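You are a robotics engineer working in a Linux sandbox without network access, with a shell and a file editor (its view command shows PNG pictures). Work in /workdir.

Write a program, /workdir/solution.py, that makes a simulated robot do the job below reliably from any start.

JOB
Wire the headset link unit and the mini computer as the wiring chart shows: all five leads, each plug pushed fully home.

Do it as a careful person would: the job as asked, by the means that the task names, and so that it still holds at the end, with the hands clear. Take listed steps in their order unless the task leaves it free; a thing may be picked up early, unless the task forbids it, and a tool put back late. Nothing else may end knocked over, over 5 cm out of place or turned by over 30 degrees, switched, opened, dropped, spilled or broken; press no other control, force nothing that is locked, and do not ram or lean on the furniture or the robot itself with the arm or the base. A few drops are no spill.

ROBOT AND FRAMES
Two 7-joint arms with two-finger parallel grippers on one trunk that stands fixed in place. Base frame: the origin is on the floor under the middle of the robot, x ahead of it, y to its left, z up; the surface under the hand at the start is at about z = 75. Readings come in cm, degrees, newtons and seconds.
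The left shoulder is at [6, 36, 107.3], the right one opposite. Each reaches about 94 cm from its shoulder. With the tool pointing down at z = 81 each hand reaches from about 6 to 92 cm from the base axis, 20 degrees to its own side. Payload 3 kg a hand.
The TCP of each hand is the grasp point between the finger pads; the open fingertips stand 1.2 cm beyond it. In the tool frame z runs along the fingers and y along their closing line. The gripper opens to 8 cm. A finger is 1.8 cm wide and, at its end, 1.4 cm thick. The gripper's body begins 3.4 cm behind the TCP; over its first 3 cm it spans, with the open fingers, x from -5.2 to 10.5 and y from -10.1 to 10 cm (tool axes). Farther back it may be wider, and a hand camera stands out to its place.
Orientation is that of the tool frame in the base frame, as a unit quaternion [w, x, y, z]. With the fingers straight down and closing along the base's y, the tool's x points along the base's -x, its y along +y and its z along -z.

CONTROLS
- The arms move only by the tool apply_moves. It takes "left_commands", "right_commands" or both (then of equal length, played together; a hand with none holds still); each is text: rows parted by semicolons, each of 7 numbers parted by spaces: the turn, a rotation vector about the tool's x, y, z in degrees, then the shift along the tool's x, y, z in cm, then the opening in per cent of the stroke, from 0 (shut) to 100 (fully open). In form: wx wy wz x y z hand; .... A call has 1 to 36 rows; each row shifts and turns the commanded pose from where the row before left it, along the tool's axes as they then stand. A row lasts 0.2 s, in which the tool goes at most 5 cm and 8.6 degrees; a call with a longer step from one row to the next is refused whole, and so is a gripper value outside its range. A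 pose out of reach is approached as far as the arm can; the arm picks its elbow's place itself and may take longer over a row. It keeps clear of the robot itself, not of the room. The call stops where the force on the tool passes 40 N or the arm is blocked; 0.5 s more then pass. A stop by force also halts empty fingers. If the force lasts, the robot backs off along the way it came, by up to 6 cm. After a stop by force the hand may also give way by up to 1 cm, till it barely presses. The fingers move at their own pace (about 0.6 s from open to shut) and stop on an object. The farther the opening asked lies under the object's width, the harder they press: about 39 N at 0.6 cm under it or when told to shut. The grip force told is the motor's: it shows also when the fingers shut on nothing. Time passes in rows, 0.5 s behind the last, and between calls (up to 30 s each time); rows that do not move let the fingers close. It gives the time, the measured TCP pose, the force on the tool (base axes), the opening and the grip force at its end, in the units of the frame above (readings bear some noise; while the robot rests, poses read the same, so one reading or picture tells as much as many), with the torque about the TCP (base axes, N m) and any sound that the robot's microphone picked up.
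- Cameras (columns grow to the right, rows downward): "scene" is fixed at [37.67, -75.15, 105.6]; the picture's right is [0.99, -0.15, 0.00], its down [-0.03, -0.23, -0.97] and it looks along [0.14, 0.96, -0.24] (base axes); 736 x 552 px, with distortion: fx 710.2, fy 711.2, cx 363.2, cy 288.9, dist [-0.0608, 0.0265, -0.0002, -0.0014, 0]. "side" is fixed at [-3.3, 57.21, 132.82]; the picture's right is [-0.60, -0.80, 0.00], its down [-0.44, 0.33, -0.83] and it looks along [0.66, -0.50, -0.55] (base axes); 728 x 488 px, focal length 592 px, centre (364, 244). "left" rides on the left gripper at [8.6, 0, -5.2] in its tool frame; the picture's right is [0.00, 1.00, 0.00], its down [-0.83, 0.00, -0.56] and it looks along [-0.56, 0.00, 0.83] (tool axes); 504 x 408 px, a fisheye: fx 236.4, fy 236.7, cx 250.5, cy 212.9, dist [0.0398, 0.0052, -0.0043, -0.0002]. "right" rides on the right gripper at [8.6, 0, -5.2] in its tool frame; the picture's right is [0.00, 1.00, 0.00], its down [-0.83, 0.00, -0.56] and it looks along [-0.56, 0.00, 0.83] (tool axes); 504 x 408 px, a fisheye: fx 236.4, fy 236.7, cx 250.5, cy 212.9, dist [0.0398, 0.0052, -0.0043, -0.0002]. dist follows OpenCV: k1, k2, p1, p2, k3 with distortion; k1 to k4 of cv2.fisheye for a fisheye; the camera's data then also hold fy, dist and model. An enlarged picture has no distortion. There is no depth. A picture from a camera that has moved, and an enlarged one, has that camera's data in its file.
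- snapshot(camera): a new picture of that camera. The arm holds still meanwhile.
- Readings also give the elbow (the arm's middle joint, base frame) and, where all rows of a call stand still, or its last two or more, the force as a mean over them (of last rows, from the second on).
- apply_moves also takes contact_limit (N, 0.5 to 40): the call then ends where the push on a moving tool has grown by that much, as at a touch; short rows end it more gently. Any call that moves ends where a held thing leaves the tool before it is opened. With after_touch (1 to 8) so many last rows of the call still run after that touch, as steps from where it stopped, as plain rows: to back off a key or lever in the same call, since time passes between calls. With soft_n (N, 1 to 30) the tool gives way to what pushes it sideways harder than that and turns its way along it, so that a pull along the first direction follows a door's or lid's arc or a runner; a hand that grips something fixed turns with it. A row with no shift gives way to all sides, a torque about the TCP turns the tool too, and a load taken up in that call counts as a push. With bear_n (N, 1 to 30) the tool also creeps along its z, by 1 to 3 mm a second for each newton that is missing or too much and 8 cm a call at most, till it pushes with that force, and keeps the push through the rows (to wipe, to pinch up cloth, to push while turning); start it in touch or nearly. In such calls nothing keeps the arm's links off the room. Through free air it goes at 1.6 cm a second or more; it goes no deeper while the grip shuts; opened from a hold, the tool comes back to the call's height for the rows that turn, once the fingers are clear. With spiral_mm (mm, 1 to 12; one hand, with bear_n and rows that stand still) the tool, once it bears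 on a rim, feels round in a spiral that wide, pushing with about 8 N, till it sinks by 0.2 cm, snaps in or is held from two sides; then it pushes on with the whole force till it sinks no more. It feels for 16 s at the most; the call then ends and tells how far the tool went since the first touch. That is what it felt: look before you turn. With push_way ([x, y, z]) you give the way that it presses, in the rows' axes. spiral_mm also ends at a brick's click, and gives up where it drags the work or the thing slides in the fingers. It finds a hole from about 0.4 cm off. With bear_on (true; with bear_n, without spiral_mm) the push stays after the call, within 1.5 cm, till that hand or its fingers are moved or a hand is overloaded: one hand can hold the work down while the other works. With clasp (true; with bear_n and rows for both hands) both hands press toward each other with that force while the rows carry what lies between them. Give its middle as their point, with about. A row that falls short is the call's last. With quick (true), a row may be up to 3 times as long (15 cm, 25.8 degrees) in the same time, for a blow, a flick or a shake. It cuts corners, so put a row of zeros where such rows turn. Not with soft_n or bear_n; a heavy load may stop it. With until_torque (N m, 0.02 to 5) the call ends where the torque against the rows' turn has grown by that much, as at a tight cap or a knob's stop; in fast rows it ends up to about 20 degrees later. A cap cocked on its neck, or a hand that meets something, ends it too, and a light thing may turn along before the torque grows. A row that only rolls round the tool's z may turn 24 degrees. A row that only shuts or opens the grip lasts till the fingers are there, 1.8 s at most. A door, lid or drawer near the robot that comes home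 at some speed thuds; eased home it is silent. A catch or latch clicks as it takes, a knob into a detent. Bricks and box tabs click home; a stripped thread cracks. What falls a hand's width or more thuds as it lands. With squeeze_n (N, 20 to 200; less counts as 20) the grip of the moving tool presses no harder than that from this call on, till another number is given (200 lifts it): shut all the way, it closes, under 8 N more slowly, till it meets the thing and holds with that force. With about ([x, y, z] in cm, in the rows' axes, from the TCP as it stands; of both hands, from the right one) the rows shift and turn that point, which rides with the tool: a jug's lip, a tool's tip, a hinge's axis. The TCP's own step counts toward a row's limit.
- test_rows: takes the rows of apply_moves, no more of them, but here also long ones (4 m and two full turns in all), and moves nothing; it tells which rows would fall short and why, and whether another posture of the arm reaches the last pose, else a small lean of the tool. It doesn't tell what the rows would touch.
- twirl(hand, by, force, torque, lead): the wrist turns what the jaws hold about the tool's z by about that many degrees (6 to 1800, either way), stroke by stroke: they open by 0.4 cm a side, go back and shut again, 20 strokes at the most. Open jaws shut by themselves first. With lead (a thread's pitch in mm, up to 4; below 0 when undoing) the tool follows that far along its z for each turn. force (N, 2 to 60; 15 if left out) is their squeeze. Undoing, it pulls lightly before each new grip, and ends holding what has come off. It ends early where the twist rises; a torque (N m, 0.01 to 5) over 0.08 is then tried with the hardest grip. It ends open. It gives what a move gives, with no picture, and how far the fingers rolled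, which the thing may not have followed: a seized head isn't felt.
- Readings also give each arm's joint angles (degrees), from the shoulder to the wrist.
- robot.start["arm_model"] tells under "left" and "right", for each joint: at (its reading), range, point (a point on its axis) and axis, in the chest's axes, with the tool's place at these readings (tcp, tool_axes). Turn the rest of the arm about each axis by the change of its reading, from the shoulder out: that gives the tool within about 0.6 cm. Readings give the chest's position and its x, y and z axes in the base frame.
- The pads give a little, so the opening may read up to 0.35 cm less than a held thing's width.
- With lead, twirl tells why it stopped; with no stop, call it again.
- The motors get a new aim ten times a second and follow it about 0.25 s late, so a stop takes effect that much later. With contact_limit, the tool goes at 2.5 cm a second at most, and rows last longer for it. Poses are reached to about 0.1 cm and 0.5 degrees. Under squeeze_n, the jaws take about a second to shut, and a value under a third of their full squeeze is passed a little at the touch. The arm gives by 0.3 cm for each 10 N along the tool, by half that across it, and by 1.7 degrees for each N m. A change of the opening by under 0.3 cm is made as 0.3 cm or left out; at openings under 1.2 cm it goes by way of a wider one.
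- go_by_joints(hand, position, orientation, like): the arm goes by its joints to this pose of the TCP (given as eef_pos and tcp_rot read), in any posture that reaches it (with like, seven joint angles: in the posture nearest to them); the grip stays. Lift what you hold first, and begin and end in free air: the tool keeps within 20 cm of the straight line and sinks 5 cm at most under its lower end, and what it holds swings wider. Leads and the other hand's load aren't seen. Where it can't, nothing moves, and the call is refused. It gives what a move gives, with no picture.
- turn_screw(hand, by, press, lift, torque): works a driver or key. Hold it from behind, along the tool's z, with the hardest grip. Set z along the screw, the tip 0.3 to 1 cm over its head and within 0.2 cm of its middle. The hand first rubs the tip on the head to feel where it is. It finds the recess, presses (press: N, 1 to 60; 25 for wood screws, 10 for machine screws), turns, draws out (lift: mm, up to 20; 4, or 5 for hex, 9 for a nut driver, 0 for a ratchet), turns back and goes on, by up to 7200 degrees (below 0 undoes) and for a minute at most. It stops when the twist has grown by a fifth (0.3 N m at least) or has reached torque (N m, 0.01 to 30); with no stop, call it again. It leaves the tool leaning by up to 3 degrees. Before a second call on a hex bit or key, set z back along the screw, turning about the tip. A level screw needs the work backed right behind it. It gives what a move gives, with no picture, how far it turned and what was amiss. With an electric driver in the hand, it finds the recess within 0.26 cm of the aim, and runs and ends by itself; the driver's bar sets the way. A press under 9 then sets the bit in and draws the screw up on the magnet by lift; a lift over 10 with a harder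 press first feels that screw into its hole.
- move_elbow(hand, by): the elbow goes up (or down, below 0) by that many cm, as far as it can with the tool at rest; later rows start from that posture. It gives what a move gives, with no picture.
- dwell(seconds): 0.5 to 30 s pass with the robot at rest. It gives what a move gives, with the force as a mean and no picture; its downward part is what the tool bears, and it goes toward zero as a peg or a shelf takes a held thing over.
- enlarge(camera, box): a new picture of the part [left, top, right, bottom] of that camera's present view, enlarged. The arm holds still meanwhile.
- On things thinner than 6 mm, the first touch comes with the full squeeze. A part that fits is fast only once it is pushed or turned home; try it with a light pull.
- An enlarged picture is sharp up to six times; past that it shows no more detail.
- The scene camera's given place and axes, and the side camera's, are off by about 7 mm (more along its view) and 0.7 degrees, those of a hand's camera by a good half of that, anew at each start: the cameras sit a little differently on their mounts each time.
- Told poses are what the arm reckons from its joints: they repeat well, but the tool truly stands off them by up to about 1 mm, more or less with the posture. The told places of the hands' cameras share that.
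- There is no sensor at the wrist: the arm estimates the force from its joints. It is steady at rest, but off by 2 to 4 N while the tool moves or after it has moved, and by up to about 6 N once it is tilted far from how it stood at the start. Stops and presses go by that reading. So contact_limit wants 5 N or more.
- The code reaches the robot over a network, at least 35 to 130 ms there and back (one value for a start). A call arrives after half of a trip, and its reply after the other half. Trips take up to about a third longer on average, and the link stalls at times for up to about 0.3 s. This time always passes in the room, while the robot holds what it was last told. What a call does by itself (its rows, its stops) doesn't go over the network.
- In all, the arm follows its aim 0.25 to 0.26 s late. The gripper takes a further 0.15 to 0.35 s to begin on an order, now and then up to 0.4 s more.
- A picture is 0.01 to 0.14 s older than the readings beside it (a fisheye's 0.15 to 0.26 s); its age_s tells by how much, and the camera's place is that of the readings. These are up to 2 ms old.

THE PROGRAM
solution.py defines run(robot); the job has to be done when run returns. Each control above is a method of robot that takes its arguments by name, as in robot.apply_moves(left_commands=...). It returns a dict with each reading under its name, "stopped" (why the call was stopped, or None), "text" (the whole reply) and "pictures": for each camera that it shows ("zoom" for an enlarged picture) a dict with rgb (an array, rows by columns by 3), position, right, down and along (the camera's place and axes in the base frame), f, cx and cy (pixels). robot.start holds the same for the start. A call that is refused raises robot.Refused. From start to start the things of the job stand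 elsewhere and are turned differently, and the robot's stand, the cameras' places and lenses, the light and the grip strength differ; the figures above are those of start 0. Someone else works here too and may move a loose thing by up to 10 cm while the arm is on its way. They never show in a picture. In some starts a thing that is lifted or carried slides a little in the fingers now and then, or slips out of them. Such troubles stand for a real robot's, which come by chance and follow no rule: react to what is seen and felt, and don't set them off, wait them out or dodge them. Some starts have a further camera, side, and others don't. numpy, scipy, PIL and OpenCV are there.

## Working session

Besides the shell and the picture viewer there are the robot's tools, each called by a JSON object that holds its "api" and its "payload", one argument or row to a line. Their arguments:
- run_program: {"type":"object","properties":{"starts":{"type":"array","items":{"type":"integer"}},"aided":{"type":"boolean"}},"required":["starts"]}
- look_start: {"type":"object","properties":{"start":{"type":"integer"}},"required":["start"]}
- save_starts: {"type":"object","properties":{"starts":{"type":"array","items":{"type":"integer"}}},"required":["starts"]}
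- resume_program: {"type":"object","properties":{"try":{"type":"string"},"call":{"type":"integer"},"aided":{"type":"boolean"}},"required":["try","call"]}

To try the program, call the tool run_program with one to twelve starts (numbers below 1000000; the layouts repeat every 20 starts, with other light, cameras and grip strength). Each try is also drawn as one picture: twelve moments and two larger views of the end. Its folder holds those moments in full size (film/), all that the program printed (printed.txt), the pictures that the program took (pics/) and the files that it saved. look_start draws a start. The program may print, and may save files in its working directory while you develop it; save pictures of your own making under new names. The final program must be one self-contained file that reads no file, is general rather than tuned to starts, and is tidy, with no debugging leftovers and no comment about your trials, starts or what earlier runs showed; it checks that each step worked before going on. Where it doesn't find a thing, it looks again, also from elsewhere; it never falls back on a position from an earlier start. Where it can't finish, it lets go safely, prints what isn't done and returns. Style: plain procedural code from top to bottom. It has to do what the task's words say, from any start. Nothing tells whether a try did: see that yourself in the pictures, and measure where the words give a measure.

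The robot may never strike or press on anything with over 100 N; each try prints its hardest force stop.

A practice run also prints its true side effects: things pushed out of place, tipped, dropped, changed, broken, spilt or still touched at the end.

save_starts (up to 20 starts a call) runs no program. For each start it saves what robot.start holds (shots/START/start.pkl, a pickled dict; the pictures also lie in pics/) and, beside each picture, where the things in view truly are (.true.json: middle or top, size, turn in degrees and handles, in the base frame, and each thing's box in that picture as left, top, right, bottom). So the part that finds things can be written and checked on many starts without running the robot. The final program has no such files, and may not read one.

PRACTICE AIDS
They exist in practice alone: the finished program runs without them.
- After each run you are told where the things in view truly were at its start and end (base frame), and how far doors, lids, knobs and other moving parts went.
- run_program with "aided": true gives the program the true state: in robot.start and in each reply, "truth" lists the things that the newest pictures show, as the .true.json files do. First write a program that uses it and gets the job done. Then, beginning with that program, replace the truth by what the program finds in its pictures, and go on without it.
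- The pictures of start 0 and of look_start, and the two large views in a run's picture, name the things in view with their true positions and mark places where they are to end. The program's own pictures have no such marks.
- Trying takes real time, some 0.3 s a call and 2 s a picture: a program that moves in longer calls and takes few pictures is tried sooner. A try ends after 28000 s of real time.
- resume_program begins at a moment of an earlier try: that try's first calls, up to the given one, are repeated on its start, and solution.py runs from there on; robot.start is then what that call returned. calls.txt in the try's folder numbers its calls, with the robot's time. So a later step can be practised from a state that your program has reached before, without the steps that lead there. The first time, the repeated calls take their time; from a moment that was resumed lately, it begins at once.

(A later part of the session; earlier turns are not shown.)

View /workdir/v/a.png

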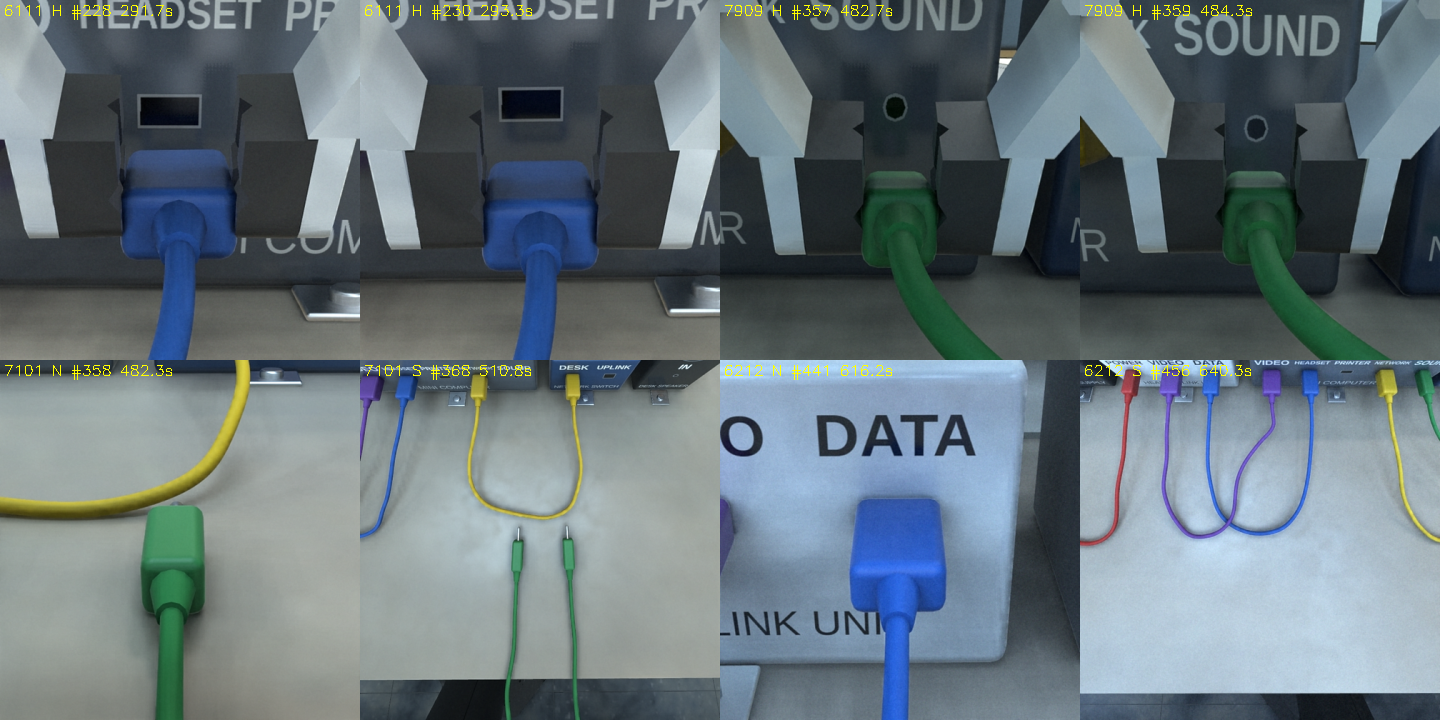

